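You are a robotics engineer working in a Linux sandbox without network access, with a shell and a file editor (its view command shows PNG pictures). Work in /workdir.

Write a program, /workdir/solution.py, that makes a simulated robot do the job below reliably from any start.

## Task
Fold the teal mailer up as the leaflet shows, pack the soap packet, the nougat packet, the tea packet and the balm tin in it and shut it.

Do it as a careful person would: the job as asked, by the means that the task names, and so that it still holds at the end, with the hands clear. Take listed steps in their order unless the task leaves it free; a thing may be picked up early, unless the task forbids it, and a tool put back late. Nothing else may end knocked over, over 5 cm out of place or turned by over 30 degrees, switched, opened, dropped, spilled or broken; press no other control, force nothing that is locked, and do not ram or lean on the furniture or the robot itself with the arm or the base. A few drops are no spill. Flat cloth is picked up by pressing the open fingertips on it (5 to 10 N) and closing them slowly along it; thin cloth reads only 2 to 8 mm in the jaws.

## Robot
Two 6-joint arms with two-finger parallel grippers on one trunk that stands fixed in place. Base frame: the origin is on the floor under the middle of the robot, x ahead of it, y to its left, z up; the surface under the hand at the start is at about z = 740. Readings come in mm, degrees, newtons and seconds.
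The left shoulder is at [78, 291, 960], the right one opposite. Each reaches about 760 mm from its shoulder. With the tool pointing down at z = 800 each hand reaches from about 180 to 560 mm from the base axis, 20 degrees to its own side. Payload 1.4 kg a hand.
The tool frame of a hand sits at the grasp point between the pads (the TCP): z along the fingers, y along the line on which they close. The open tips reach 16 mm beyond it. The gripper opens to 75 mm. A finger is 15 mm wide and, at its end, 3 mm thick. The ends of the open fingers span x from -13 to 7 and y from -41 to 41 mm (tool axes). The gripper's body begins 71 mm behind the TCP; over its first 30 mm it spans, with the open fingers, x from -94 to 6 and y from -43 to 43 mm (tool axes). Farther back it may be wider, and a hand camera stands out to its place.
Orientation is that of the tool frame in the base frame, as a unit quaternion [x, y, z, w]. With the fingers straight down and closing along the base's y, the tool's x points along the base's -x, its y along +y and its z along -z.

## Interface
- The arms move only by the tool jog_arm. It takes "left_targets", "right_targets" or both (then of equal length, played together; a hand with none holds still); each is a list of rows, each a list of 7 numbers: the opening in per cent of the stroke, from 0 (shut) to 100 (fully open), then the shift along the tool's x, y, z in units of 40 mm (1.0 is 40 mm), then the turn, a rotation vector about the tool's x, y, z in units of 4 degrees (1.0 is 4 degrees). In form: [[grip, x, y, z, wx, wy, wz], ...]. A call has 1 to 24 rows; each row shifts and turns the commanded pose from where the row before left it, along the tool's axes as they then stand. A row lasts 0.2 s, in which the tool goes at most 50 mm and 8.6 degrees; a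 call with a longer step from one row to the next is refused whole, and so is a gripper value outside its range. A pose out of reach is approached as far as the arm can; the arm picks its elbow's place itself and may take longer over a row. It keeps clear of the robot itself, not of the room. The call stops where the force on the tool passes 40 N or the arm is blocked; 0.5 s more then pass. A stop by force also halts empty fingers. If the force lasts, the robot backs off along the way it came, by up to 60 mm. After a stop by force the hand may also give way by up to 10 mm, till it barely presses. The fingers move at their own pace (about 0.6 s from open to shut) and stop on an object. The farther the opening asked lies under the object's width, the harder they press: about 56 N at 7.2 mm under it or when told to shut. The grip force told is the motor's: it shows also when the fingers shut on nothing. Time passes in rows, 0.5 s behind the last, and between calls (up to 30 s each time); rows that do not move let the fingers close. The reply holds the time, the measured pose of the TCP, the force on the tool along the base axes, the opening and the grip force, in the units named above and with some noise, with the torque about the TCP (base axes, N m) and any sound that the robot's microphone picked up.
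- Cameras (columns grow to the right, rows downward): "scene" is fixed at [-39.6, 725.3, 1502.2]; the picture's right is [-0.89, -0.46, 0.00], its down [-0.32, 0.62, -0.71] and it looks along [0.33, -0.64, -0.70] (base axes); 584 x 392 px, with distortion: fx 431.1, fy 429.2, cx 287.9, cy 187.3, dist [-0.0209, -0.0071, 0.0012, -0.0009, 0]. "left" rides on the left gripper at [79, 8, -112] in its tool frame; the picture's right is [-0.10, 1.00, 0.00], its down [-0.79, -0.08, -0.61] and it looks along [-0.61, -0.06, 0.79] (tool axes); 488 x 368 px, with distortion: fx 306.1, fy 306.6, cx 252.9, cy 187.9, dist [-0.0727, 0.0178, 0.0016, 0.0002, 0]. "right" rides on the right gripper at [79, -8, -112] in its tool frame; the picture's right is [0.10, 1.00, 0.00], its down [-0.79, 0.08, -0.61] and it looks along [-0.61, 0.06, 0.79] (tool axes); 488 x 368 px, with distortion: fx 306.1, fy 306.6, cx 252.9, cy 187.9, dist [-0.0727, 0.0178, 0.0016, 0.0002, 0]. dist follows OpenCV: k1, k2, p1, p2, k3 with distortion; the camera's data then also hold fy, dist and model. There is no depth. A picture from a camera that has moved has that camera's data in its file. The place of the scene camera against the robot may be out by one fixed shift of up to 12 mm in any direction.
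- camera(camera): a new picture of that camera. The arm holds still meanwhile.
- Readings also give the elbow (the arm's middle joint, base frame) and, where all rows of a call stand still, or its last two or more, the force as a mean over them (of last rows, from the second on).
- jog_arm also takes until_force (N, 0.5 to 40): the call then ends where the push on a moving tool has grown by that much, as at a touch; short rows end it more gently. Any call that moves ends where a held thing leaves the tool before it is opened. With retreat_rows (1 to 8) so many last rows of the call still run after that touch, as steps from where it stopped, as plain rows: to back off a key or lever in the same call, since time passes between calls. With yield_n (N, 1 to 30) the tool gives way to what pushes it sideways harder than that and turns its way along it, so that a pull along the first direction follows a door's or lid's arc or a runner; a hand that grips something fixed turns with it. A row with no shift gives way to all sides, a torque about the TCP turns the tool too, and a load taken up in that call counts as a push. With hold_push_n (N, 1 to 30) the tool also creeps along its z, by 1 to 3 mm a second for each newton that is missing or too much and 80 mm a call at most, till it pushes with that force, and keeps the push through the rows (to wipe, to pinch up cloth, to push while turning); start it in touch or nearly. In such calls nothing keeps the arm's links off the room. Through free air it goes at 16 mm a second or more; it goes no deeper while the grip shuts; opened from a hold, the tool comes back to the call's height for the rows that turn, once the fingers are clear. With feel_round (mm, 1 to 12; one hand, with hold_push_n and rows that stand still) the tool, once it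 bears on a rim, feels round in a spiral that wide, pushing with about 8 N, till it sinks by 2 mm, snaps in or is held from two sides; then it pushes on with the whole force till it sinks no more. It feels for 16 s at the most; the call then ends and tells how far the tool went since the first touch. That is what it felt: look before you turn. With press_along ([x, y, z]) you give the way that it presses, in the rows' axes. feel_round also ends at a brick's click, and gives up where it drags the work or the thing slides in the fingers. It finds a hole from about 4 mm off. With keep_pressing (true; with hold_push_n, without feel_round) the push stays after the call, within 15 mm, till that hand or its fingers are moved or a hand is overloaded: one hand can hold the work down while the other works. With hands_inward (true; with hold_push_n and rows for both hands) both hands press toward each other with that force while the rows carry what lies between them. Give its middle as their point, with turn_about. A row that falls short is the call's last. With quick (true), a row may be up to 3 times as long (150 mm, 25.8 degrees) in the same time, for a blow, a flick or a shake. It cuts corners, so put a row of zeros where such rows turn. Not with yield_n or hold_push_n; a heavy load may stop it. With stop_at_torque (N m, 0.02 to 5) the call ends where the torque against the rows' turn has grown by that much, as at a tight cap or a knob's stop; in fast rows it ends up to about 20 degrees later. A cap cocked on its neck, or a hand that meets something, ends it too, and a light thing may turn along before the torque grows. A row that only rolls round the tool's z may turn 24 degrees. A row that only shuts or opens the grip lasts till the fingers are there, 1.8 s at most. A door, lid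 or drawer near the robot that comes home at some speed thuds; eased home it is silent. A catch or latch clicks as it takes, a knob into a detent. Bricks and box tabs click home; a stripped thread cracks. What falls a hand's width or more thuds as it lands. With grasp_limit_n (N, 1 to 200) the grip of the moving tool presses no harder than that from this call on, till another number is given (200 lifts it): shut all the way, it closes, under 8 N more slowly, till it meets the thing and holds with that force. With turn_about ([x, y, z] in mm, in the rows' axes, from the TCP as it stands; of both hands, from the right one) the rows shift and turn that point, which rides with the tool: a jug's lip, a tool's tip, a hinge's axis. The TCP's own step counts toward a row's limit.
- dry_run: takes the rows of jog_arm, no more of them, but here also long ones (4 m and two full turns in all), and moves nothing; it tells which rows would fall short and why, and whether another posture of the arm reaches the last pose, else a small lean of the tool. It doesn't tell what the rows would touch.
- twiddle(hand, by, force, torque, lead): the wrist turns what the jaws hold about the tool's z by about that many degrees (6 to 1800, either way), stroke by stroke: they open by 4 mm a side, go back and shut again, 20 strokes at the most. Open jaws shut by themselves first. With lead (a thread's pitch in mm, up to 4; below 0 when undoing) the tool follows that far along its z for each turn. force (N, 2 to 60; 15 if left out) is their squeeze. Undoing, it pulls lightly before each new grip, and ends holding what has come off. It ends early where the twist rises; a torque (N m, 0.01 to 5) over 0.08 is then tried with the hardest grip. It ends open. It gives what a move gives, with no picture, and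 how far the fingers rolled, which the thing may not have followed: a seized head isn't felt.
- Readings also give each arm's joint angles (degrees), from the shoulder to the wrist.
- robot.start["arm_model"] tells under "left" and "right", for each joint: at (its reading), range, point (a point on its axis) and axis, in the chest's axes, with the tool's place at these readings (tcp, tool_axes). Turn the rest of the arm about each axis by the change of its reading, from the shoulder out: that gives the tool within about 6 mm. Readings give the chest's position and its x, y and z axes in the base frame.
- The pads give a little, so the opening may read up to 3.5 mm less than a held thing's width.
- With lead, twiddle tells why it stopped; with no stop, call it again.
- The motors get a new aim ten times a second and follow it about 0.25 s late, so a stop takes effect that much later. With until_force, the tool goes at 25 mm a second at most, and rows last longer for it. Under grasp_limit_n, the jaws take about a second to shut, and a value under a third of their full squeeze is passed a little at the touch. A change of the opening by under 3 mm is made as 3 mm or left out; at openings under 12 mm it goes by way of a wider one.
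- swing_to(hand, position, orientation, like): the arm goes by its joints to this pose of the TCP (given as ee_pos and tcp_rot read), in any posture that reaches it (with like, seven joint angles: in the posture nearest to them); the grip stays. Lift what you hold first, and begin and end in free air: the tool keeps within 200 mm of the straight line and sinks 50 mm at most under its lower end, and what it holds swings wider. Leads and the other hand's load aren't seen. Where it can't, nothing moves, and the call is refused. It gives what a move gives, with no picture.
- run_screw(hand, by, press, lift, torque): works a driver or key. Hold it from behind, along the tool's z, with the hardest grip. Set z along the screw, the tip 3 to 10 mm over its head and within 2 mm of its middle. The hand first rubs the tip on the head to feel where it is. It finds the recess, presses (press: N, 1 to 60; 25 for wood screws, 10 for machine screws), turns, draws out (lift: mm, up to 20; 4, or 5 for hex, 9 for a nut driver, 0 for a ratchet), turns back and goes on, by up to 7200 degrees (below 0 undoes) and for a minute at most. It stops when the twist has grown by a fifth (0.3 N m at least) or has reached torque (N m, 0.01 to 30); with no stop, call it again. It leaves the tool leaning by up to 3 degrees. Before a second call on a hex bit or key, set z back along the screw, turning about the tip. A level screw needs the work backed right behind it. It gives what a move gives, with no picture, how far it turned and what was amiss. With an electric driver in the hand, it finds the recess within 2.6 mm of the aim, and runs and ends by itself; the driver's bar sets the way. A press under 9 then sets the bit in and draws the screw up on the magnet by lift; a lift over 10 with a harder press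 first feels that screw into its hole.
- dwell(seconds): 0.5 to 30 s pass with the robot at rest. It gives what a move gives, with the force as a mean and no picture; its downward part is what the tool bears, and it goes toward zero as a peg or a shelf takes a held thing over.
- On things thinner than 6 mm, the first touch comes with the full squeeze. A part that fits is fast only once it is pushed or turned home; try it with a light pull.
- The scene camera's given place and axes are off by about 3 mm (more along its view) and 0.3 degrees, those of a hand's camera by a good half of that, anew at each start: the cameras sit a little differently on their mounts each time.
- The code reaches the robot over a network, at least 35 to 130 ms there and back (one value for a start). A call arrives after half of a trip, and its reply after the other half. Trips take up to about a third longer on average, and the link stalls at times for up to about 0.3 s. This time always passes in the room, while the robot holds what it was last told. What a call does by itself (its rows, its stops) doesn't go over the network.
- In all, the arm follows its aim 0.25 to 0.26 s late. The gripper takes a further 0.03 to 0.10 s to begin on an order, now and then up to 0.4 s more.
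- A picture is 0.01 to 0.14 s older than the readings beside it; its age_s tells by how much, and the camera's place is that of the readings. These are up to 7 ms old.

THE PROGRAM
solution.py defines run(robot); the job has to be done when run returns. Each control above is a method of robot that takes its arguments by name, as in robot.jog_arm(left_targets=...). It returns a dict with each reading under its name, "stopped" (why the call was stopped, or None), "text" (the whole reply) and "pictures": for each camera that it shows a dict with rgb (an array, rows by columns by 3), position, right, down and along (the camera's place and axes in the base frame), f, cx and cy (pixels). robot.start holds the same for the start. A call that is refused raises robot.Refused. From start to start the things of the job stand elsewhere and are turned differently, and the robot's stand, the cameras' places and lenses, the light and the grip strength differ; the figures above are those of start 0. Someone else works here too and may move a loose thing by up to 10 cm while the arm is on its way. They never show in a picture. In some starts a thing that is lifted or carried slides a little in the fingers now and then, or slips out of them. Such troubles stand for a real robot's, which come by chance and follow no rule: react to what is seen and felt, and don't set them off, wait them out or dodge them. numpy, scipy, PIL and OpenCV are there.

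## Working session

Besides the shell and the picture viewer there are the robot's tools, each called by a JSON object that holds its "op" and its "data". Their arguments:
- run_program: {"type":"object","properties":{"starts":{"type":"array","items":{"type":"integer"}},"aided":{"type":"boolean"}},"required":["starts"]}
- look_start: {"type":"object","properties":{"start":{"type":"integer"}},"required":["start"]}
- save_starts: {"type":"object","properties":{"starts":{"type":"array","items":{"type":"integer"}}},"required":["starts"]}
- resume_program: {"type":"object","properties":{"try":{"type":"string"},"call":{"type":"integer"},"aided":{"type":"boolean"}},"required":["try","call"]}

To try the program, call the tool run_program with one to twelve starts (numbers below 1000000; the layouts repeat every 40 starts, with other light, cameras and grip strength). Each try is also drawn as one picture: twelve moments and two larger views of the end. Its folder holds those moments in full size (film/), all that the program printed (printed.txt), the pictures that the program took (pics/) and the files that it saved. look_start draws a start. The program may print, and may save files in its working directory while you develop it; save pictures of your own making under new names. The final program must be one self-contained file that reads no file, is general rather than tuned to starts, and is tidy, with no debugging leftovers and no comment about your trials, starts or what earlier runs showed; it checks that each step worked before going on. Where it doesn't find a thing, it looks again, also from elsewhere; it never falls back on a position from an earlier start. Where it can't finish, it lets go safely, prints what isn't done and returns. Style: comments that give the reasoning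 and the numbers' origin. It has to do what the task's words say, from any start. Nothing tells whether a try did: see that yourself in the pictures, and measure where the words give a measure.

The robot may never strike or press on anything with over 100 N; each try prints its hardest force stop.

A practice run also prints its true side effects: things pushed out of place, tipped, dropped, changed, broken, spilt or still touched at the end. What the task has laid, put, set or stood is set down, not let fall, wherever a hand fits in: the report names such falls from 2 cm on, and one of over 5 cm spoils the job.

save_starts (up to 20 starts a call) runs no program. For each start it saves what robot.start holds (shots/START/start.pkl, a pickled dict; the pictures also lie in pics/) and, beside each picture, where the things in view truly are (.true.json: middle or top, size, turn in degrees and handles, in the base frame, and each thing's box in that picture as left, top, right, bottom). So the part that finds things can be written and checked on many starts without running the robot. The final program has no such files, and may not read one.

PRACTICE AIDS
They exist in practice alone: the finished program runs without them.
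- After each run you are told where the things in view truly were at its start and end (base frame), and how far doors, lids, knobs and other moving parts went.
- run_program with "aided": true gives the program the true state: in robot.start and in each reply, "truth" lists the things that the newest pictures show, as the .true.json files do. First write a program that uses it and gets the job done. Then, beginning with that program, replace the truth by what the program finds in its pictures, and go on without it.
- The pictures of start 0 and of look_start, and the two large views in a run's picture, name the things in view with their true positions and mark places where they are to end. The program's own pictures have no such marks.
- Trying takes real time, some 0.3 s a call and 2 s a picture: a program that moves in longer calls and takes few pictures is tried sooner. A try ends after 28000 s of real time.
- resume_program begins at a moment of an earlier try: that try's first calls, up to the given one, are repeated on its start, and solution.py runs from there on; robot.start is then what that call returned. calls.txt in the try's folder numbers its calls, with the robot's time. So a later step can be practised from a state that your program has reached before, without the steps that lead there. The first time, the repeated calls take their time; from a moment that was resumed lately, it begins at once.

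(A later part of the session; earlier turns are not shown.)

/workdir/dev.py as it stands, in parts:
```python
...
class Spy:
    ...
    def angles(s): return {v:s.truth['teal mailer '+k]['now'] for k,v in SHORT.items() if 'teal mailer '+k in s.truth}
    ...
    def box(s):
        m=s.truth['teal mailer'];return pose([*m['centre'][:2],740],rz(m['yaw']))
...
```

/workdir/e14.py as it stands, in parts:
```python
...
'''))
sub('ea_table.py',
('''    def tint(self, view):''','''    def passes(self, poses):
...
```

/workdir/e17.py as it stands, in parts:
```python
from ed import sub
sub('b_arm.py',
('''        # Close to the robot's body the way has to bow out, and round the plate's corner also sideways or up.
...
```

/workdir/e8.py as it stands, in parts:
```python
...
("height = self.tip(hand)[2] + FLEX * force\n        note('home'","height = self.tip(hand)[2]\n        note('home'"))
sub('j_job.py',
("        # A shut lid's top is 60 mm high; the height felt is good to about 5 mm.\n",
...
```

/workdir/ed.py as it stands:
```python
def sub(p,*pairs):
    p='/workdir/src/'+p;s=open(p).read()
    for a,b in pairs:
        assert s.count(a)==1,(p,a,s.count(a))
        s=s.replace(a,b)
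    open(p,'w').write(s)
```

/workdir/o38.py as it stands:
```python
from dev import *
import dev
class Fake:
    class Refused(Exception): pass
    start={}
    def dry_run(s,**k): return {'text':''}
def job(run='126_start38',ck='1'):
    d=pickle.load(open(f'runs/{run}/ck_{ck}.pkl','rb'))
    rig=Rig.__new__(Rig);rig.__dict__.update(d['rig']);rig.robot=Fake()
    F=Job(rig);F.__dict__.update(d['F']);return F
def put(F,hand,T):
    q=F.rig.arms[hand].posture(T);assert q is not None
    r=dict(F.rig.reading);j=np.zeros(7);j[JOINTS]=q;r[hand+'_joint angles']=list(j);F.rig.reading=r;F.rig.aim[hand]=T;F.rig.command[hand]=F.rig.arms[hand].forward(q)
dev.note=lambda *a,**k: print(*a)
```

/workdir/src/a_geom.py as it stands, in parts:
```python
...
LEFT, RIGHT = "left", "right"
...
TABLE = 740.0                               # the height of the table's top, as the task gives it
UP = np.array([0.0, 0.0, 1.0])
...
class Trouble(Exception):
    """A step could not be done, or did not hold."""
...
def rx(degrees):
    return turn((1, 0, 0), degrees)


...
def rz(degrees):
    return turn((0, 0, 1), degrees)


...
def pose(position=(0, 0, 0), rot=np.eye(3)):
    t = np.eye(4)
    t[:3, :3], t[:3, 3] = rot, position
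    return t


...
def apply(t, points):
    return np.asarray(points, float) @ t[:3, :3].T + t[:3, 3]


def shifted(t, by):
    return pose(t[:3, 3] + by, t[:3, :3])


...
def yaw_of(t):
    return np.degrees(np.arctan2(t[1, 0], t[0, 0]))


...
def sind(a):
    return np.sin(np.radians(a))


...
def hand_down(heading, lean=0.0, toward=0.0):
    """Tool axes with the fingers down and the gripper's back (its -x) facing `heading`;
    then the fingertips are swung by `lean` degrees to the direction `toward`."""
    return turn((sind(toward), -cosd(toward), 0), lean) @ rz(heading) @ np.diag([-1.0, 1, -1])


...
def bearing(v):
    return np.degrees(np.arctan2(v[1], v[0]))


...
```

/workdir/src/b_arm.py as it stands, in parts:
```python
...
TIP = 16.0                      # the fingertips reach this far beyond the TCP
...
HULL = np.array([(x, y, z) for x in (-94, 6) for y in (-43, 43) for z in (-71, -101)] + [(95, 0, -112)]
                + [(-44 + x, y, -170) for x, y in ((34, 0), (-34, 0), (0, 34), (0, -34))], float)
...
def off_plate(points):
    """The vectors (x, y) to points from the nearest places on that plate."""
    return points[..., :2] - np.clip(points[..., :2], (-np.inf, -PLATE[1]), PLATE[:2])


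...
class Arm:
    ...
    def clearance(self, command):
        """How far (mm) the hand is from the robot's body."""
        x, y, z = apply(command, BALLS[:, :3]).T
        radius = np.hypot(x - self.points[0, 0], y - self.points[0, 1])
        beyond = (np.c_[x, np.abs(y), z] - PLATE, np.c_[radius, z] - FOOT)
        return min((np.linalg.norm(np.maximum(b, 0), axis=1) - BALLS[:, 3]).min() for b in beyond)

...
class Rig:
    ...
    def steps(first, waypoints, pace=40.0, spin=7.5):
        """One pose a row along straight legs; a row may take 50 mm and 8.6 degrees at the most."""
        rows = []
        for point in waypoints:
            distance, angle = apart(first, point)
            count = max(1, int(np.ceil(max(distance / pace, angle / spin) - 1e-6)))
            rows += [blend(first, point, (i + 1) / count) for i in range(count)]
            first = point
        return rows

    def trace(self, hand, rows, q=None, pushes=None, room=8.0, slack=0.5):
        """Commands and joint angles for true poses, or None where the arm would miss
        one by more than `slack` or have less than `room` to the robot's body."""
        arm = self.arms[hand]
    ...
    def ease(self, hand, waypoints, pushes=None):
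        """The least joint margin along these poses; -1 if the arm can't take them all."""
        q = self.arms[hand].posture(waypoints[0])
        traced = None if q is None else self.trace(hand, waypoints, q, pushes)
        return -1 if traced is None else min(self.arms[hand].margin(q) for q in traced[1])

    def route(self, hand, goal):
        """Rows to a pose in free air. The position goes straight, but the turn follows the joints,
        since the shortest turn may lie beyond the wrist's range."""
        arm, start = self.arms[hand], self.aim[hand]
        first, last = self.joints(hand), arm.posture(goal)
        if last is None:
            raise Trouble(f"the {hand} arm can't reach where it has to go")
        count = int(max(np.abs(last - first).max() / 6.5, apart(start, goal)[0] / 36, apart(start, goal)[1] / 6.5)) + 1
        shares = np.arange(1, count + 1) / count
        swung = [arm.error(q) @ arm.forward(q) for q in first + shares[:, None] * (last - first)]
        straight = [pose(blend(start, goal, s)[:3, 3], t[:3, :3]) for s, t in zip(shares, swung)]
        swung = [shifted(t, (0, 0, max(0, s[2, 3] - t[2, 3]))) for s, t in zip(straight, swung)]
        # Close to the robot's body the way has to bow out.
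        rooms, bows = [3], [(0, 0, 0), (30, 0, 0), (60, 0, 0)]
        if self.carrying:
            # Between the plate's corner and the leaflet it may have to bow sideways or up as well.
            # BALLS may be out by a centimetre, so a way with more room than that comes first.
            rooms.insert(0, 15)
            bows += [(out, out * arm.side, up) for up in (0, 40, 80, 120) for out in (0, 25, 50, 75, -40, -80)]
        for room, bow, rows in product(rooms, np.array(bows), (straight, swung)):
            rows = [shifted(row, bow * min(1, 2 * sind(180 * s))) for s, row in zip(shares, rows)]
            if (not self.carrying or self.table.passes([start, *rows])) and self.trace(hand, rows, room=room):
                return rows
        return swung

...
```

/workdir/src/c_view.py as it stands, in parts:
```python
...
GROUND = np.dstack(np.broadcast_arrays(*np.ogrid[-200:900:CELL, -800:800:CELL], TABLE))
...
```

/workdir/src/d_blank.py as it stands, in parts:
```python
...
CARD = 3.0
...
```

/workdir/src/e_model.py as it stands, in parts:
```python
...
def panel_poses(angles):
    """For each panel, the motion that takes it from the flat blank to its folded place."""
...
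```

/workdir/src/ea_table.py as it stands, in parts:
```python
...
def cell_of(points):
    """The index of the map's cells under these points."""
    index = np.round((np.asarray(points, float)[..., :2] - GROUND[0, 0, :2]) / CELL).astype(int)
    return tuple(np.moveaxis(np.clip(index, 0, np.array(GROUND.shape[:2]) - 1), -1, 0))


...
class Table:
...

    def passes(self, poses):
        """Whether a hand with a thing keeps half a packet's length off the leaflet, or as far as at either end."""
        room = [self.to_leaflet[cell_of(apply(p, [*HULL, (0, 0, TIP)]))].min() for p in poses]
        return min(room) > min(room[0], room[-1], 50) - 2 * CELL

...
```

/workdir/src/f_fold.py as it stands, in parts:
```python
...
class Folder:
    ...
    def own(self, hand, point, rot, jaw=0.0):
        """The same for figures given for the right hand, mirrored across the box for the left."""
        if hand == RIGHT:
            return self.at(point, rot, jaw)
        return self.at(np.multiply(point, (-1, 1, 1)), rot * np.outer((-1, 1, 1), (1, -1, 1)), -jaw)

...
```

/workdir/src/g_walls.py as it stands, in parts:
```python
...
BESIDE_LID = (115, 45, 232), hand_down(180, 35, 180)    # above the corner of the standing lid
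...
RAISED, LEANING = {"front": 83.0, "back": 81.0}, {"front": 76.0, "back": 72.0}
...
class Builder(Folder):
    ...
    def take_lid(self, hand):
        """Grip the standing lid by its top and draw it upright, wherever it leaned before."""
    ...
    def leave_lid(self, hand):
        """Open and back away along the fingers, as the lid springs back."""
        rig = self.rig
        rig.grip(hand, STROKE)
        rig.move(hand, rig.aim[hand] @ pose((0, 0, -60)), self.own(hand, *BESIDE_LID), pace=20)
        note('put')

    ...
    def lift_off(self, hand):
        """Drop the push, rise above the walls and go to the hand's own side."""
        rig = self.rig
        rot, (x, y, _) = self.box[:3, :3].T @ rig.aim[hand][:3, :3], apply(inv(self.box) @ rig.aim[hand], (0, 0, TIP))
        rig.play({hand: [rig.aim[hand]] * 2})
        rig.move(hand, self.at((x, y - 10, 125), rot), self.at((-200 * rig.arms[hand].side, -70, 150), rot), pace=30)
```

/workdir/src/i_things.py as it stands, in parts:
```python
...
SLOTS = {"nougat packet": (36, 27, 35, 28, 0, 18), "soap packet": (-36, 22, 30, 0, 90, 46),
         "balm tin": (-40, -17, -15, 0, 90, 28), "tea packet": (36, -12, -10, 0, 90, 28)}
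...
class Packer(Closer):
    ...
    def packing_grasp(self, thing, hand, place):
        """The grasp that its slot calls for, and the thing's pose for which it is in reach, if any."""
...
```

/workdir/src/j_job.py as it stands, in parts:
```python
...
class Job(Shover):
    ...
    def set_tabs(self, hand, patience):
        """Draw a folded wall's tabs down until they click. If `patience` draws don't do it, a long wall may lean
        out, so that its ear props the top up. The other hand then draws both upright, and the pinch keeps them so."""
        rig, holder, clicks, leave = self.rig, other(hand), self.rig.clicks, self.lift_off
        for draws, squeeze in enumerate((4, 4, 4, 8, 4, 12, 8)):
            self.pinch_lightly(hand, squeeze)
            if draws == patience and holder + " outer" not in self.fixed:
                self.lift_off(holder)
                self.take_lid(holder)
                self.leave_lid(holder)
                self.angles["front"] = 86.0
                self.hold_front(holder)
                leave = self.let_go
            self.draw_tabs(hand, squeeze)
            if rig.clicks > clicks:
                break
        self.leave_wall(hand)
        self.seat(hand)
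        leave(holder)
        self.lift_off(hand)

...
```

View /workdir/v/a.png

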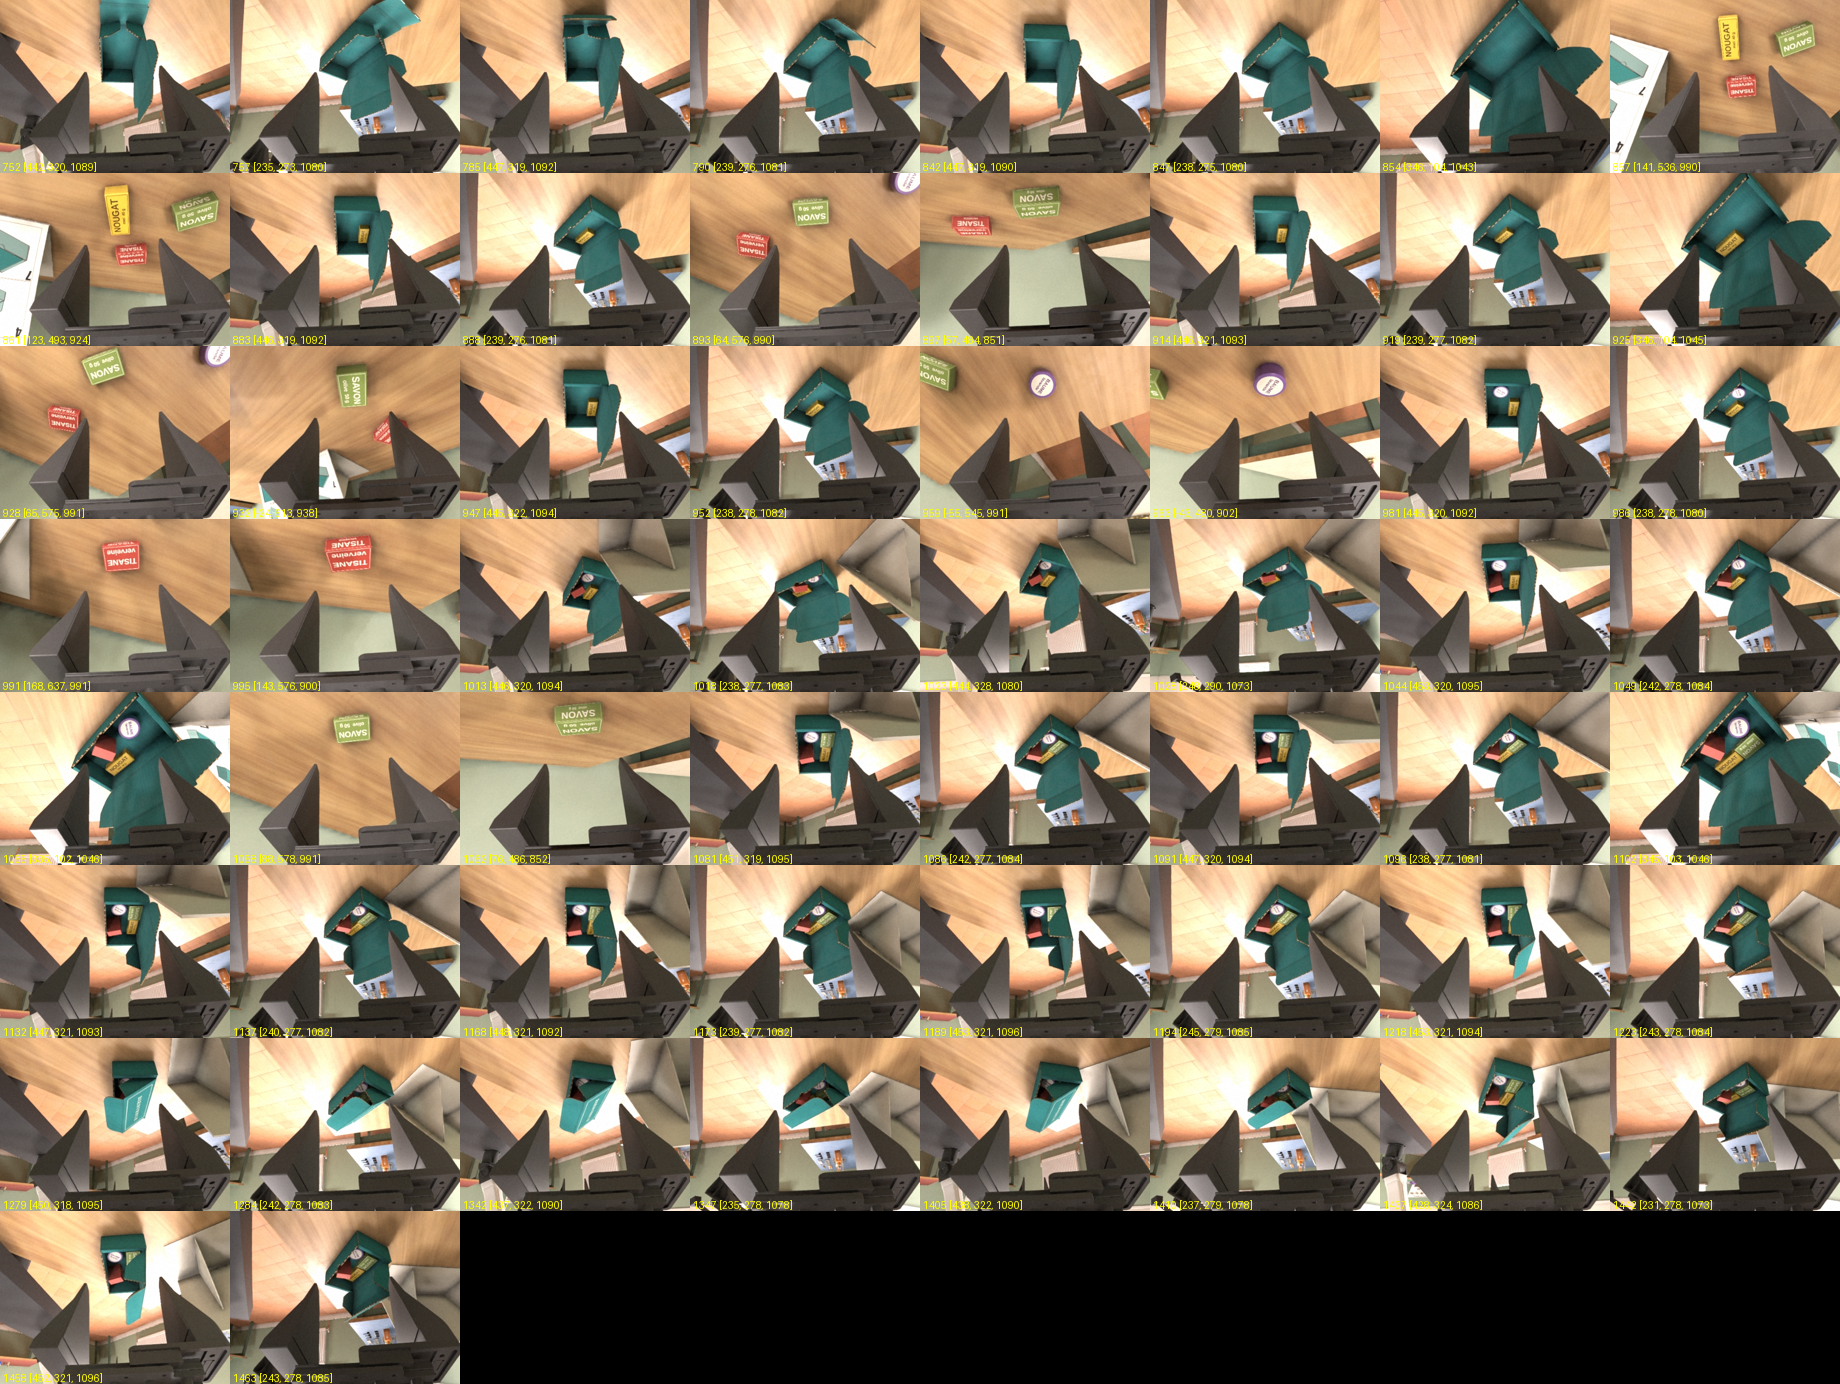

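View /workdir/v/b.png

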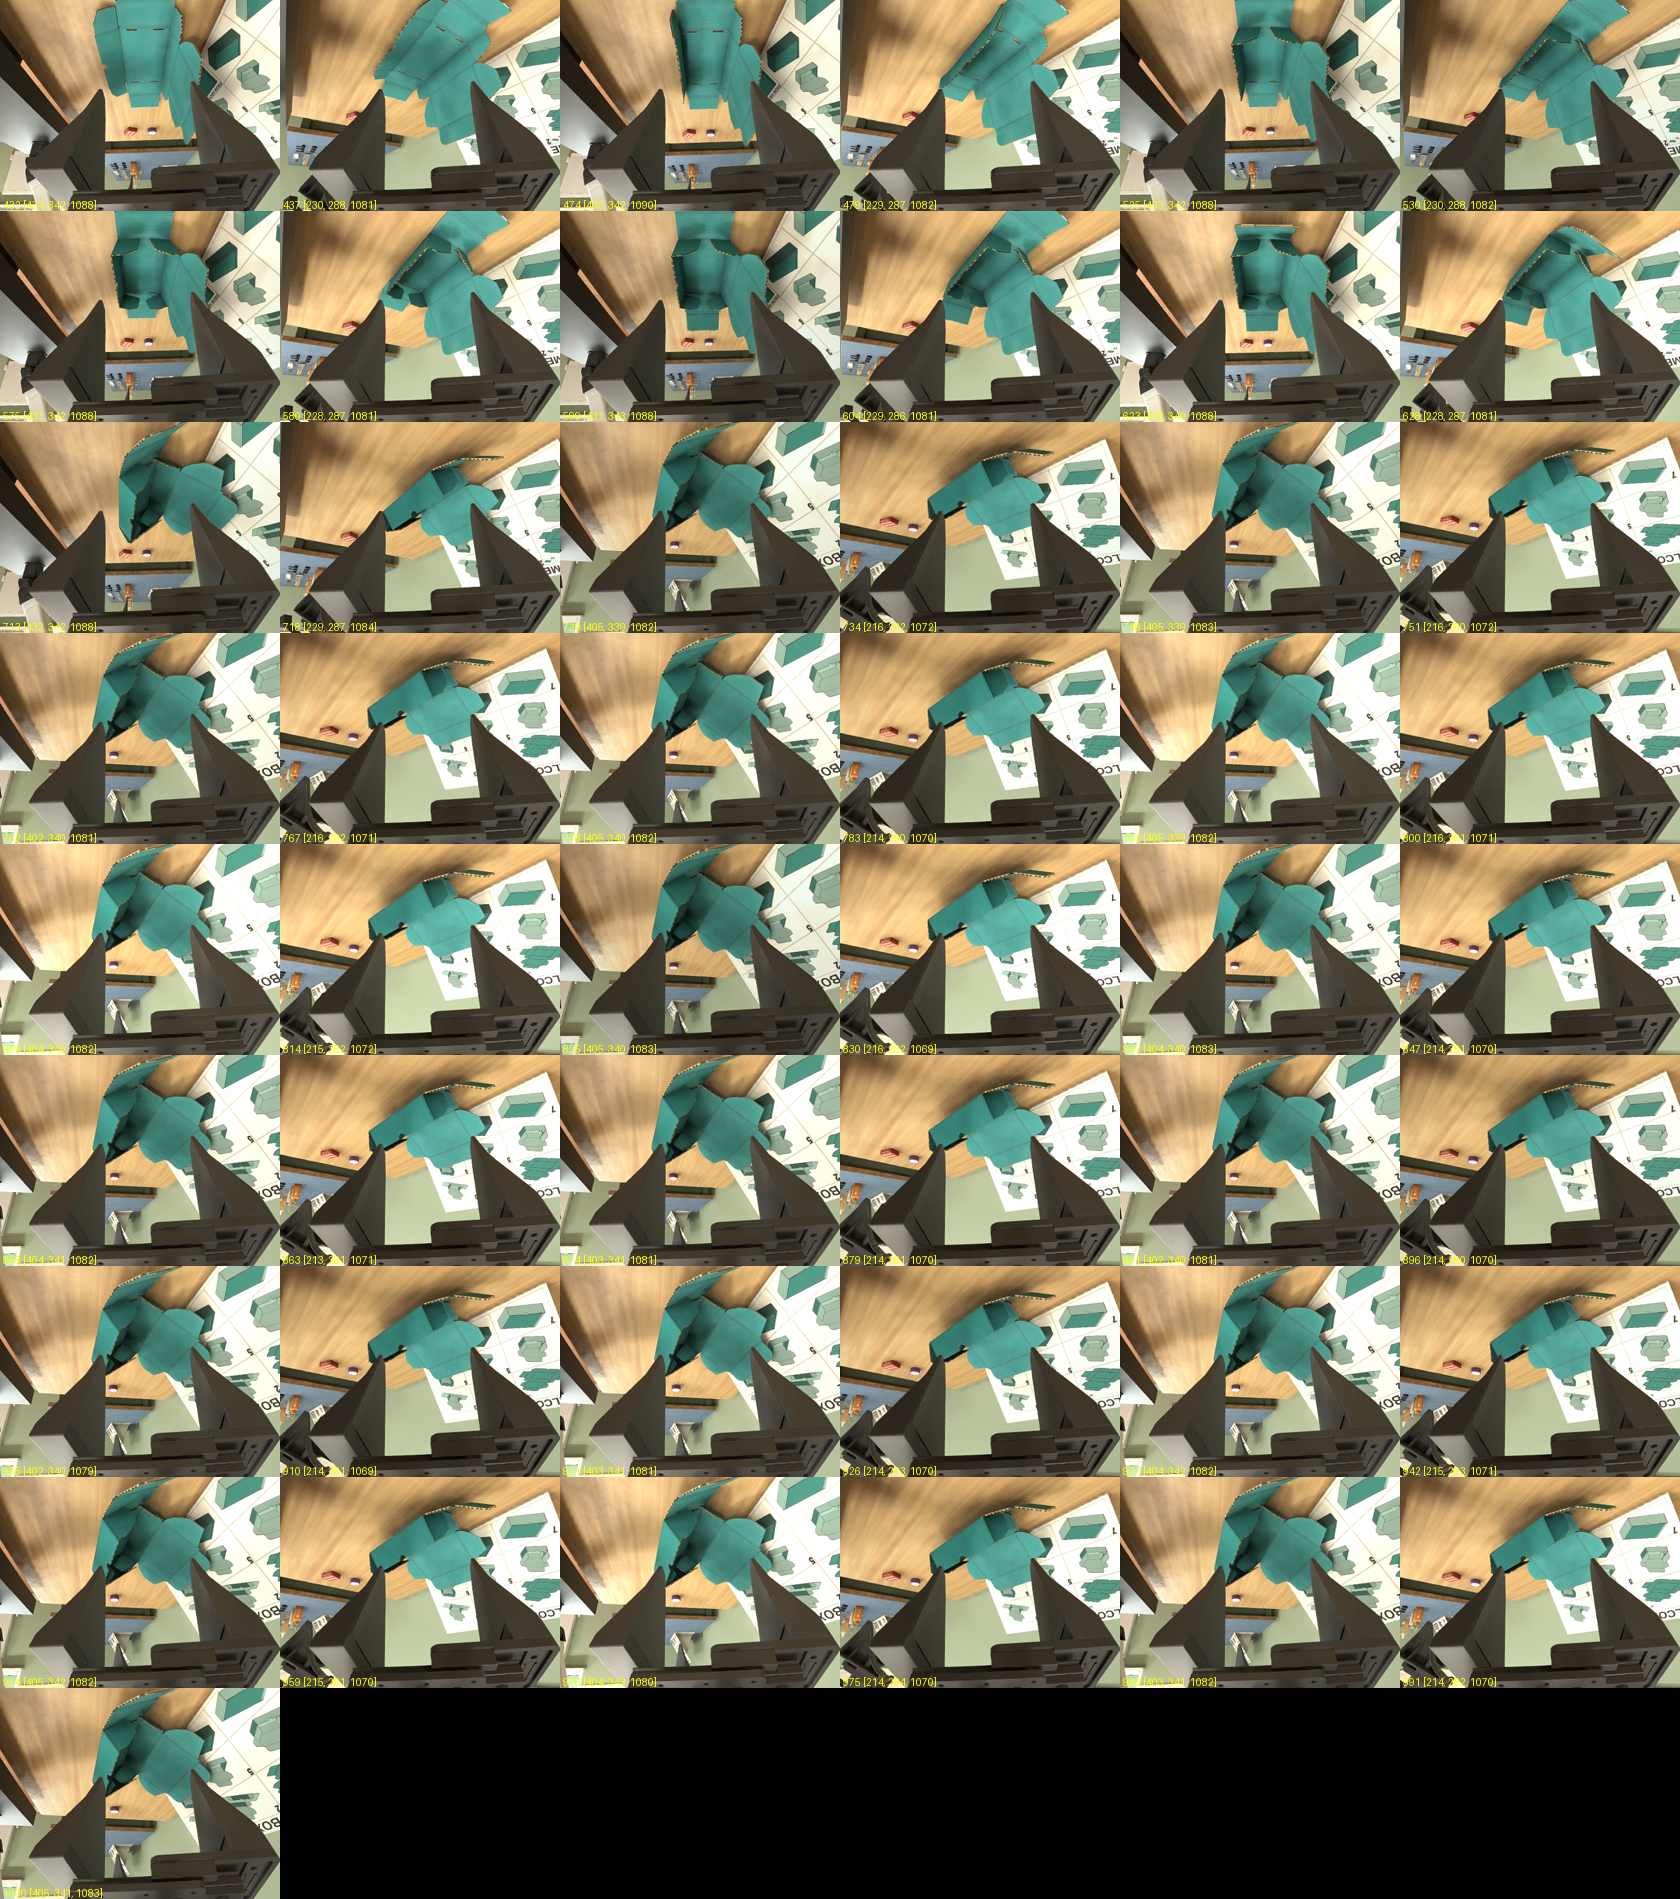

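```bash
cd /workdir && awk '$2>850 && $2<1130 {printf "%s:%s:%s ", $1,$2,substr($4,1,3)}' runs/158_start261/calls.txt; echo; echo; awk '$2>850 && $2<1130 {printf "%s:%s:%s ", $1,$2,substr($4,1,3)}' runs/158_start264/calls.txt; echo; ls -d runs/*start38 runs/*start78 runs/*start118 runs/*start238 runs/*start21 runs/*start61 runs/*start221; ls runs/*start38/ck_* runs/*start78/ck_* runs/*start118/ck_* 2>/dev/null | tail -30; cat runs/158_start278/pics/995_left.json | head -c 600; cat runs/*start238/printed.txt runs/*start221/printed.txt | tail
```

```text
544:851.1:jog 545:855.0:jog 546:856.0:dwe 547:856.1:cam 548:857.1:dwe 549:857.2:cam 550:859.4:jog 551:860.5:dwe 552:860.5:cam 553:861.6:dwe 554:861.6:cam 555:865.0:jog 556:867.2:jog 557:869.3:jog 558:872.1:jog 559:873.8:jog 560:875.4:jog 561:877.5:jog 562:882.9:jog 563:883.9:jog 564:886.7:jog 565:888.2:jog 566:889.6:jog 567:892.4:jog 568:896.3:jog 569:897.4:dwe 570:897.4:cam 571:898.5:dwe 572:898.5:cam 573:900.8:jog 574:901.8:dwe 575:901.9:cam 576:902.9:dwe 577:903.0:cam 578:905.5:jog 579:907.6:jog 580:910.4:jog 581:915.5:jog 582:916.8:jog 583:919.6:jog 584:922.0:jog 585:923.1:jog 586:924.5:jog 587:927.3:jog 588:929.1:jog 589:930.9:jog 590:931.8:jog 591:936.0:jog 592:937.6:jog 593:939.1:jog 594:941.3:jog 595:943.5:jog 596:944.6:jog 597:945.6:jog 598:948.4:jog 599:949.9:jog 600:951.5:jog 601:953.0:jog 602:954.6:jog 603:980.2:dwe 604:982.3:jog 605:983.3:jog 606:984.7:jog 607:987.1:jog 608:989.0:jog 609:990.2:jog 610:991.0:jog 611:992.3:jog 612:993.5:jog 613:994.9:jog 614:996.2:jog 615:997.4:jog 616:998.2:jog 617:999.1:jog 618:999.9:jog 619:1000.7:jog 620:1001.5:jog 621:1003.0:jog 622:1003.8:swi 623:1004.6:swi 624:1005.7:jog 625:1006.5:jog 626:1007.2:jog 627:1008.7:jog 628:1009.6:swi 629:1010.4:swi 630:1011.3:jog 631:1013.3:jog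 632:1014.9:jog 633:1016.2:jog 634:1017.4:jog 635:1020.9:jog 636:1021.8:jog 637:1023.2:jog 638:1024.6:jog 639:1025.7:jog 640:1029.2:jog 641:1030.2:jog 642:1032.0:jog 643:1033.3:jog 644:1034.5:jog 645:1035.9:jog 646:1038.0:jog 647:1043.5:jog 648:1044.9:jog 649:1046.5:jog 650:1048.1:jog 651:1050.5:jog 652:1054.5:jog 653:1055.3:jog 654:1056.0:jog 655:1057.8:jog 656:1058.9:dwe 657:1058.9:cam 658:1060.0:dwe 659:1060.0:cam 660:1062.3:jog 661:1063.3:dwe 662:1063.4:cam 663:1064.4:dwe 664:1064.5:cam 665:1067.8:jog 666:1070.4:jog 667:1072.9:jog 668:1075.9:jog 669:1076.7:jog 670:1077.4:jog 671:1079.2:jog 672:1080.3:dwe 673:1080.3:cam 674:1081.4:dwe 675:1081.5:cam 676:1083.5:jog 677:1084.5:dwe 678:1084.6:cam 679:1085.6:dwe 680:1085.7:cam 681:1088.0:jog 682:1090.8:jog 683:1093.2:jog 684:1096.3:jog 685:1097.1:jog 686:1097.8:jog 687:1099.4:jog 688:1100.5:dwe 689:1100.6:cam 690:1101.7:dwe 691:1101.7:cam 692:1103.7:jog 693:1104.8:dwe 694:1104.8:cam 695:1105.9:dwe 696:1105.9:cam 697:1108.2:jog 698:1111.2:jog 699:1113.6:jog 700:1116.6:jog 701:1117.4:jog 702:1118.1:jog 703:1119.7:jog 704:1120.8:dwe 705:1120.8:cam 706:1121.9:dwe 707:1121.9:cam 708:1124.0:jog 709:1125.0:dwe 710:1125.0:cam 711:1126.1:dwe 712:1126.2:cam 713:1128.4:jog 

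526:852.0:jog 527:853.6:jog 528:855.2:jog 529:857.7:jog 530:863.1:jog 531:864.1:jog 532:867.0:jog 533:868.4:jog 534:869.8:jog 535:872.6:jog 536:876.5:jog 537:877.6:dwe 538:877.8:cam 539:878.9:dwe 540:879.0:cam 541:881.2:jog 542:882.4:dwe 543:882.5:cam 544:883.6:dwe 545:883.7:cam 546:886.3:jog 547:888.6:jog 548:891.4:jog 549:896.7:jog 550:898.1:jog 551:900.9:jog 552:903.4:jog 553:904.4:jog 554:905.8:jog 555:908.6:jog 556:910.3:jog 557:912.1:jog 558:913.1:jog 559:914.2:jog 560:917.8:jog 561:919.4:jog 562:921.0:jog 563:922.6:jog 564:924.3:jog 565:949.9:dwe 566:952.1:jog 567:953.1:jog 568:954.5:jog 569:957.1:jog 570:959.1:jog 571:960.3:jog 572:961.1:jog 573:962.3:jog 574:963.6:jog 575:964.4:jog 576:965.2:jog 577:966.0:jog 578:967.5:jog 579:968.5:jog 580:969.5:jog 581:970.9:jog 582:971.7:jog 583:973.5:jog 584:974.3:jog 585:975.1:jog 586:975.9:jog 587:977.4:jog 588:978.2:jog 589:979.3:jog 590:981.1:jog 591:982.8:jog 592:984.2:jog 593:985.4:jog 594:988.4:jog 595:989.5:jog 596:990.9:jog 597:992.3:jog 598:996.6:jog 599:999.0:jog 600:1001.6:jog 601:1003.0:jog 602:1005.2:jog 603:1006.7:jog 604:1008.7:jog 605:1014.3:jog 606:1015.5:jog 607:1016.7:dwe 608:1016.8:cam 609:1017.9:dwe 610:1018.0:cam 611:1020.3:jog 612:1021.4:dwe 613:1021.5:cam 614:1022.6:dwe 615:1022.7:cam 616:1028.8:jog 617:1031.2:jog 618:1033.8:jog 619:1036.3:jog 620:1038.7:jog 621:1040.1:jog 622:1041.9:jog 623:1045.4:jog 624:1046.4:jog 625:1050.2:jog 626:1053.4:jog 627:1057.3:jog 628:1058.9:jog 629:1060.5:jog 630:1063.0:jog 631:1068.5:jog 632:1069.5:jog 633:1072.3:jog 634:1074.0:jog 635:1075.2:jog 636:1077.2:jog 637:1082.8:jog 638:1084.0:jog 639:1085.1:dwe 640:1085.2:cam 641:1086.3:dwe 642:1086.4:cam 643:1088.7:jog 644:1089.8:dwe 645:1089.9:cam 646:1091.0:dwe 647:1091.1:cam 648:1096.7:jog 649:1099.1:jog 650:1101.8:jog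 651:1104.6:jog 652:1106.4:jog 653:1107.5:jog 654:1111.5:jog 655:1113.1:jog 656:1114.7:jog 657:1116.3:jog 658:1118.1:jog 
runs/121_start21
runs/125_start38
runs/126_start38
runs/128_start38
runs/136_start38
runs/137_start38
runs/138_start38
runs/139_start38
runs/140_start118
runs/140_start78
runs/141_start118
runs/141_start78
runs/142_start221
runs/142_start238
runs/140_start118/ck_1.pkl
runs/140_start118/ck_2.pkl
runs/140_start78/ck_1.pkl
runs/140_start78/ck_2.pkl
runs/141_start118/ck_1.pkl
runs/141_start118/ck_10.pkl
runs/141_start118/ck_11.pkl
runs/141_start118/ck_12.pkl
runs/141_start118/ck_13.pkl
runs/141_start118/ck_2.pkl
runs/141_start118/ck_3.pkl
runs/141_start118/ck_4.pkl
runs/141_start118/ck_5.pkl
runs/141_start118/ck_6.pkl
runs/141_start118/ck_7.pkl
runs/141_start118/ck_8.pkl
runs/141_start118/ck_9.pkl
runs/141_start78/ck_1.pkl
runs/141_start78/ck_10.pkl
runs/141_start78/ck_11.pkl
runs/141_start78/ck_12.pkl
runs/141_start78/ck_13.pkl
runs/141_start78/ck_2.pkl
runs/141_start78/ck_3.pkl
runs/141_start78/ck_4.pkl
runs/141_start78/ck_5.pkl
runs/141_start78/ck_6.pkl
runs/141_start78/ck_7.pkl
runs/141_start78/ck_8.pkl
runs/141_start78/ck_9.pkl
{"position": [142.6, 576.1, 900.0], "right": [-0.9096, 0.4078, 0.0791], "down": [0.2136, 0.2959, 0.9311], "along": [0.3563, 0.8638, -0.3562], "f": 306.1, "cx": 252.9, "cy": 187.9, "fy": 306.6, "dist": [-0.0727, 0.0178, 0.0016, 0.0002, 0], "model": "radial", "age_s": 0.101}The mailer is folded, packed and shut.
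The mailer is folded, packed and shut.ls: cannot access 'runs/*start61': No such file or directory
```

View /workdir/runs/158_start261/film/08_1032s.png

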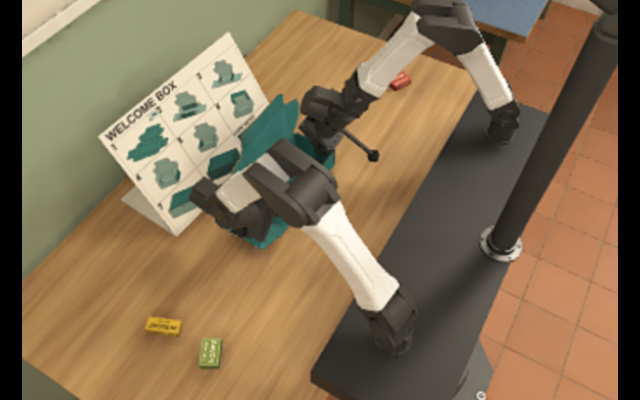

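```bash
cd /workdir && ls runs/121_start21/ck_* | tr '\n' ' '; ls runs/15[0-4]_*/ck_9.pkl runs/14[3-9]_*/ck_9.pkl 2>/dev/null; cat > t261.py <<'E'
from o38 import *
import glob
for run in [p.split('/')[1] for p in sorted(glob.glob('runs/1[2-5]*/ck_9.pkl'))][-14:]+['121_start21']:
    try: F=job(run,'9')
    except Exception as e: print(run,e);continue
    rig=F.rig;out=[]
    print(run,F.box[:2,3].round(),round(yaw_of(F.box)),{k:round(F.angles[k]) for k in('back','front','lid')},end=' ')
    for back in (F.angles['back'],66,70,74,78,81):
        A={**F.angles,'back':back}
        g=F.own(LEFT,apply(panel_poses(A)['lid'],(35,216,0)),hand_down(180,45,180))
        put(F,LEFT,F.own(LEFT,*BESIDE_LID))
        rows=rig.steps(rig.aim[LEFT],[g@pose((0,0,-60)),g],15)
        out.append((round(back),rig.trace(LEFT,rows,room=-6,slack=7) is not None,round(float(rig.ease(LEFT,rows)))))
    print(out)
E
python t261.py
cat > t278.py <<'E'
from o38 import *
for run in('141_start78','141_start118'):
    F=job(run,'10');rig=F.rig;T=F.table;rig.table=T
    L=GROUND[T.leaflet];print(run,'leaflet',L[:,0].min(),L[:,0].max(),L[:,1].min(),L[:,1].max(),'box',F.box[:2,3].round())
    im=np.zeros(T.top.shape+(3,),np.uint8);im[T.top]=(60,90,120);im[T.leaflet]=255
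    im[np.linalg.norm(off_plate(GROUND),axis=-1)==0]=(40,40,40)
    tea=F.things[2]
    cases=[(t,t.place) for t in F.things]+[(tea,pose((x,y,TABLE),rz(bearing(np.array([x,y,0])-rig.arms[LEFT].points[0])-90))) for x,y in((190,690),(200,680),(210,695),(180,665))]
    for t,pl in cases:
        g,place=F.packing_grasp(t,LEFT,pl)
        if place is None: print(t.name,pl[:2,3],'no grasp');continue
        x,lowered,last,tilt,heading,_=SLOTS[t.name];width=t.size[0 if heading else 1]
        beside,front=165+x,lowered-22
        goal=F.box@pose((x-beside-15,front-15,CARD+40+width/2*sind(tilt)),rx(tilt))@g
        put(F,LEFT,shifted(place@g,UP*40));rig.carrying=True
        rows=rig.route(LEFT,goal)
        room=[int(T.to_leaflet[cell_of(apply(p,[*HULL,(0,0,TIP)]))].min()) for p in [rig.aim[LEFT]]+rows]
        print(t.name,pl[:2,3].round(),'goal',goal[:3,3].round(),T.passes([rig.aim[LEFT]]+rows),'top',round(max(r[2,3] for r in rows)),room)
        for r in rows: im[cell_of(r[:3,3])]=(0,255,0) if T.passes([rig.aim[LEFT]]+rows) else (0,0,255)
    cv2.imwrite(f'v/{run}.png',cv2.resize(im[::-1,::-1],None,fx=3,fy=3,interpolation=0))
E
python t278.py
```

```text
runs/143_start222/ck_9.pkl
runs/143_start225/ck_9.pkl
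124_start20 [451.  -9.] -91 {'back': 69, 'front': 79, 'lid': 0} [(69, False, -1), (66, False, -1), (70, False, -1), (74, False, -1), (78, True, 5), (81, True, 8)]
124_start24 [451.  -8.] -92 {'back': 70, 'front': 78, 'lid': 0} [(70, False, -1), (66, False, -1), (70, False, -1), (74, False, -1), (78, False, -1), (81, True, 3)]
124_start29 [444.  -1.] -90 {'back': 71, 'front': 79, 'lid': 0} [(71, True, -1), (66, False, -1), (70, False, -1), (74, True, 9), (78, True, 13), (81, True, 13)]
129_start189 [446.  13.] -91 {'back': 72, 'front': 80, 'lid': 0} [(72, False, -1), (66, False, -1), (70, False, -1), (74, True, 3), (78, True, 10), (81, True, 10)]
129_start190 [451.   8.] -92 {'back': 72, 'front': 80, 'lid': 0} [(72, False, -1), (66, False, -1), (70, False, -1), (74, False, -1), (78, True, -1), (81, True, 4)]
129_start196 [445.  -4.] -91 {'back': 69, 'front': 79, 'lid': 0} [(69, False, -1), (66, False, -1), (70, False, -1), (74, True, 2), (78, True, 11), (81, True, 11)]
140_start190 [447.   8.] -91 {'back': 73, 'front': 79, 'lid': 0} [(73, False, -1), (66, False, -1), (70, False, -1), (74, True, 1), (78, True, 8), (81, True, 8)]
141_start118 [446.  -6.] -92 {'back': 73, 'front': 78, 'lid': 0} [(73, False, -1), (66, False, -1), (70, False, -1), (74, False, -1), (78, True, 8), (81, True, 11)]
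141_start78 [446.  -4.] -92 {'back': 72, 'front': 79, 'lid': 0} [(72, False, -1), (66, False, -1), (70, False, -1), (74, False, -1), (78, True, 5), (81, True, 10)]
143_start222 [444.   1.] -91 {'back': 72, 'front': 81, 'lid': 0} [(72, False, -1), (66, False, -1), (70, False, -1), (74, True, 1), (78, True, 12), (81, True, 13)]
143_start225 [447.  -6.] -90 {'back': 69, 'front': 80, 'lid': 0} [(69, False, -1), (66, False, -1), (70, False, -1), (74, True, 5), (78, True, 7), (81, True, 8)]
121_start21 [Errno 2] No such file or directory: 'runs/121_start21/ck_9.pkl'
141_start78 leaflet 288.0 708.0 308.0 712.0 box [449. -10.]
soap packet [ 58. 650.] goal [435. 171. 802.] True top 882 [188, 159, 128, 96, 80, 78, 83, 95, 100, 103, 109, 109, 109, 111, 113, 117, 130, 145, 160]
nougat packet [164. 607.] goal [436. 174. 809.] True top 848 [64, 56, 48, 59, 81, 95, 90, 92, 98, 106, 111, 120, 131, 139, 151, 167, 176, 190, 193, 197, 204, 204, 204, 184, 167, 148, 128]
tea packet [-34. 710.] goal [403. 172. 804.] True top 843 [275, 247, 216, 192, 164, 135, 108, 87, 76, 81, 89, 95, 96, 98, 98, 100, 103, 111, 126, 143, 158]
balm tin [-90. 607.] goal [398. 172. 804.] True top 843 [323, 281, 242, 205, 175, 144, 116, 93, 75, 70, 70, 72, 78, 77, 72, 67, 64, 61, 58, 75, 102, 131, 163]
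tea packet [190. 690.] goal [403. 172. 804.] False top 804 [60, 16, 0, 0, 0, 0, 0, 0, 0, 0, 0, 5, 31, 60, 89, 123, 158]
tea packet [200. 680.] goal [403. 172. 804.] False top 804 [46, 8, 0, 0, 0, 0, 0, 0, 0, 0, 0, 11, 33, 63, 95, 123, 158]
tea packet [210. 695.] goal [403. 172. 804.] False top 804 [39, 0, 0, 0, 0, 0, 0, 0, 0, 0, 0, 5, 31, 61, 92, 123, 158]
tea packet [180. 665.] goal [403. 172. 804.] True top 843 [64, 55, 52, 61, 75, 95, 103, 117, 126, 138, 145, 159, 173, 174, 168, 158]
141_start118 leaflet 288.0 704.0 304.0 708.0 box [449.  -8.]
soap packet [ 58. 651.] goal [435. 173. 802.] True top 882 [184, 167, 144, 124, 111, 115, 120, 128, 134, 139, 143, 144, 145, 145, 148, 151, 152, 154, 157]
nougat packet [165. 606.] goal [436. 176. 809.] True top 848 [66, 58, 49, 61, 83, 93, 92, 95, 98, 106, 111, 120, 131, 139, 151, 165, 176, 190, 193, 199, 201, 204, 202, 182, 168, 145, 126]
tea packet [182. 711.] goal [403. 174. 804.] True top 843 [76, 64, 56, 48, 44, 59, 75, 89, 98, 109, 119, 131, 145, 156, 171, 170, 162, 155]
balm tin [-96. 604.] goal [398. 175. 804.] True top 843 [329, 289, 250, 211, 180, 148, 120, 99, 78, 75, 75, 75, 79, 78, 72, 70, 64, 61, 59, 75, 103, 131, 159]
tea packet [190. 690.] goal [403. 174. 804.] False top 804 [63, 17, 0, 0, 0, 0, 0, 0, 0, 0, 0, 8, 31, 61, 89, 123, 155]
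tea packet [200. 680.] goal [403. 174. 804.] False top 804 [47, 8, 0, 0, 0, 0, 0, 0, 0, 0, 0, 11, 31, 61, 92, 123, 155]
tea packet [210. 695.] goal [403. 174. 804.] False top 804 [40, 0, 0, 0, 0, 0, 0, 0, 0, 0, 0, 5, 31, 61, 89, 123, 155]
tea packet [180. 665.] goal [403. 174. 804.] True top 843 [65, 56, 52, 61, 78, 92, 106, 115, 126, 134, 145, 159, 173, 175, 165, 155]ls: cannot access 'runs/121_start21/ck_*': No such file or directory
```

```bash
cd /workdir && python - <<'E'
from ed import sub
sub('b_arm.py',('''            bows += [(out, out * arm.side, up) for up in (0, 40, 80, 120) for out in (0, 25, 50, 75, -40, -80)]
''','''            bows += [(out, out * arm.side, up) for up in (0, 40, 80, 120) for out in (0, 25, 50, 75, -40, -80)]
            # From behind the leaflet's edge it has to come back first, and then cross above the plate's corner.
            bows += [(-back, 0, up) for up in (40, 80, 120, 160) for back in (50, 70, 90, 120)]
'''),('''                return rows
        return swung
''','''                return rows
        if self.carrying and not self.table.passes([start, *swung], wish=12):
            raise Trouble("there is no way past the leaflet")
        return swung
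'''))
sub('ea_table.py',('''    def passes(self, poses):
        """Whether a hand with a thing keeps half a packet's length off the leaflet, or as far as at either end."""
''','''    def passes(self, poses, wish=50):
        """Whether a hand with a thing keeps so far off the leaflet (half a packet), or as far as at either end."""
'''),('min(room[0], room[-1], 50)','min(room[0], room[-1], wish)'))
sub('j_job.py',('''                self.lift_off(holder)
                self.take_lid(holder)
                self.leave_lid(holder)
                self.angles["front"] = 86.0
''','''                # Both have been squared since they were last seen; leaning as it did then, the lid is out of reach.
                self.angles.update(back=RAISED["back"] + 1, front=86.0)
                self.lift_off(holder)
                self.take_lid(holder)
                self.leave_lid(holder)
'''))
E
nproc; cat > t279.py <<'E'
from o38 import *
import time
from multiprocessing import Pool
def one(a):
    run,name,x,y,dy=a
    F=job(run,'10');rig=F.rig;T=F.table;rig.table=T
    t=next(t for t in F.things if t.name==name)
    sx,lowered,last,tilt,heading,_=SLOTS[t.name];width=t.size[0 if heading else 1]
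    pl=pose((x,y,TABLE),rz(bearing(np.array([x,y,0])-rig.arms[LEFT].points[0])-heading+dy))
    g,place=F.packing_grasp(t,LEFT,pl)
    if place is None: return a,None
    goal=F.box@pose((-180,lowered-37,CARD+40+width/2*sind(tilt)),rx(tilt))@g
    put(F,LEFT,shifted(place@g,UP*40));rig.carrying=True;t0=time.process_time()
    try: rows=rig.route(LEFT,goal)
    except Trouble as e: return a,str(e)
    room=[int(T.to_leaflet[cell_of(apply(p,[*HULL,(0,0,TIP)]))].min()) for p in [rig.aim[LEFT]]+rows]
    tr=rig.trace(LEFT,rows,room=-6,slack=7)
    return a,(bool(T.passes([rig.aim[LEFT]]+rows)),room[0],min(room),round(max(r[2,3] for r in rows)),tr and round(min(rig.arms[LEFT].clearance(c) for c in tr[0])),round(time.process_time()-t0,1))
A=[(r,n,x,y,dy) for r,dy in(('141_start78',-8),('141_start118',8)) for n in SLOTS for x,y in((190,690),(210,695),(200,660),(170,720),(215,630))]
with Pool(4) as p:
    for a,r in p.map(one,A): print(*a[1:],r)
E
time timeout 170 python t279.py
```

```text
2
nougat packet 190 690 -8 (True, 51, 42, 848, 47, 0.1)
nougat packet 210 695 -8 (True, 31, 25, 848, 22, 0.1)
nougat packet 200 660 -8 (True, 32, 31, 848, 48, 0.1)
nougat packet 170 720 -8 (True, 86, 68, 928, 15, 0.1)
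nougat packet 215 630 -8 None
soap packet 190 690 -8 (True, 64, 57, 882, 29, 0.1)
soap packet 210 695 -8 (True, 45, 41, 882, 34, 0.1)
soap packet 200 660 -8 (True, 52, 48, 882, 23, 0.1)
soap packet 170 720 -8 (True, 91, 71, 882, 27, 0.1)
soap packet 215 630 -8 (True, 32, 32, 882, 18, 0.1)
balm tin 190 690 -8 (True, 55, 55, 963, 33, 0.2)
balm tin 210 695 -8 (True, 36, 36, 843, 20, 0.1)
balm tin 200 660 -8 (True, 37, 37, 843, 30, 0.1)
balm tin 170 720 -8 (True, 83, 48, 843, 22, 0.1)
balm tin 215 630 -8 (True, 16, 16, 843, 25, 0.1)
tea packet 190 690 -8 (True, 55, 55, 843, 15, 0.1)
tea packet 210 695 -8 (True, 36, 36, 843, 23, 0.1)
tea packet 200 660 -8 (True, 37, 36, 843, 33, 0.1)
tea packet 170 720 -8 (True, 83, 48, 843, 24, 0.1)
tea packet 215 630 -8 (True, 16, 16, 843, 27, 0.1)
nougat packet 190 690 8 (True, 66, 54, 848, 38, 0.1)
nougat packet 210 695 8 (True, 49, 42, 848, 48, 0.1)
nougat packet 200 660 8 (True, 47, 47, 848, 39, 0.1)
nougat packet 170 720 8 (True, 90, 61, 848, 33, 0.2)
nougat packet 215 630 8 (True, 24, 23, 848, 50, 0.1)
soap packet 190 690 8 (True, 68, 52, 882, 29, 0.1)
soap packet 210 695 8 (True, 48, 45, 882, 33, 0.1)
soap packet 200 660 8 (True, 51, 44, 882, 19, 0.1)
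soap packet 170 720 8 (True, 88, 71, 882, 31, 0.1)
soap packet 215 630 8 (True, 31, 31, 922, 19, 0.1)
balm tin 190 690 8 (True, 68, 43, 843, 30, 0.1)
balm tin 210 695 8 (True, 46, 42, 843, 21, 0.1)
balm tin 200 660 8 (True, 49, 49, 963, 33, 0.2)
balm tin 170 720 8 (True, 87, 47, 843, 26, 0.1)
balm tin 215 630 8 (True, 28, 28, 843, 33, 0.1)
tea packet 190 690 8 (True, 68, 43, 843, 32, 0.1)
tea packet 210 695 8 (True, 46, 46, 963, 28, 0.1)
tea packet 200 660 8 (True, 49, 49, 843, 15, 0.1)
tea packet 170 720 8 (True, 87, 47, 843, 28, 0.1)
tea packet 215 630 8 (True, 28, 28, 843, 35, 0.1)
real	0m2.784s
user	0m4.759s
sys	0m0.106s
```

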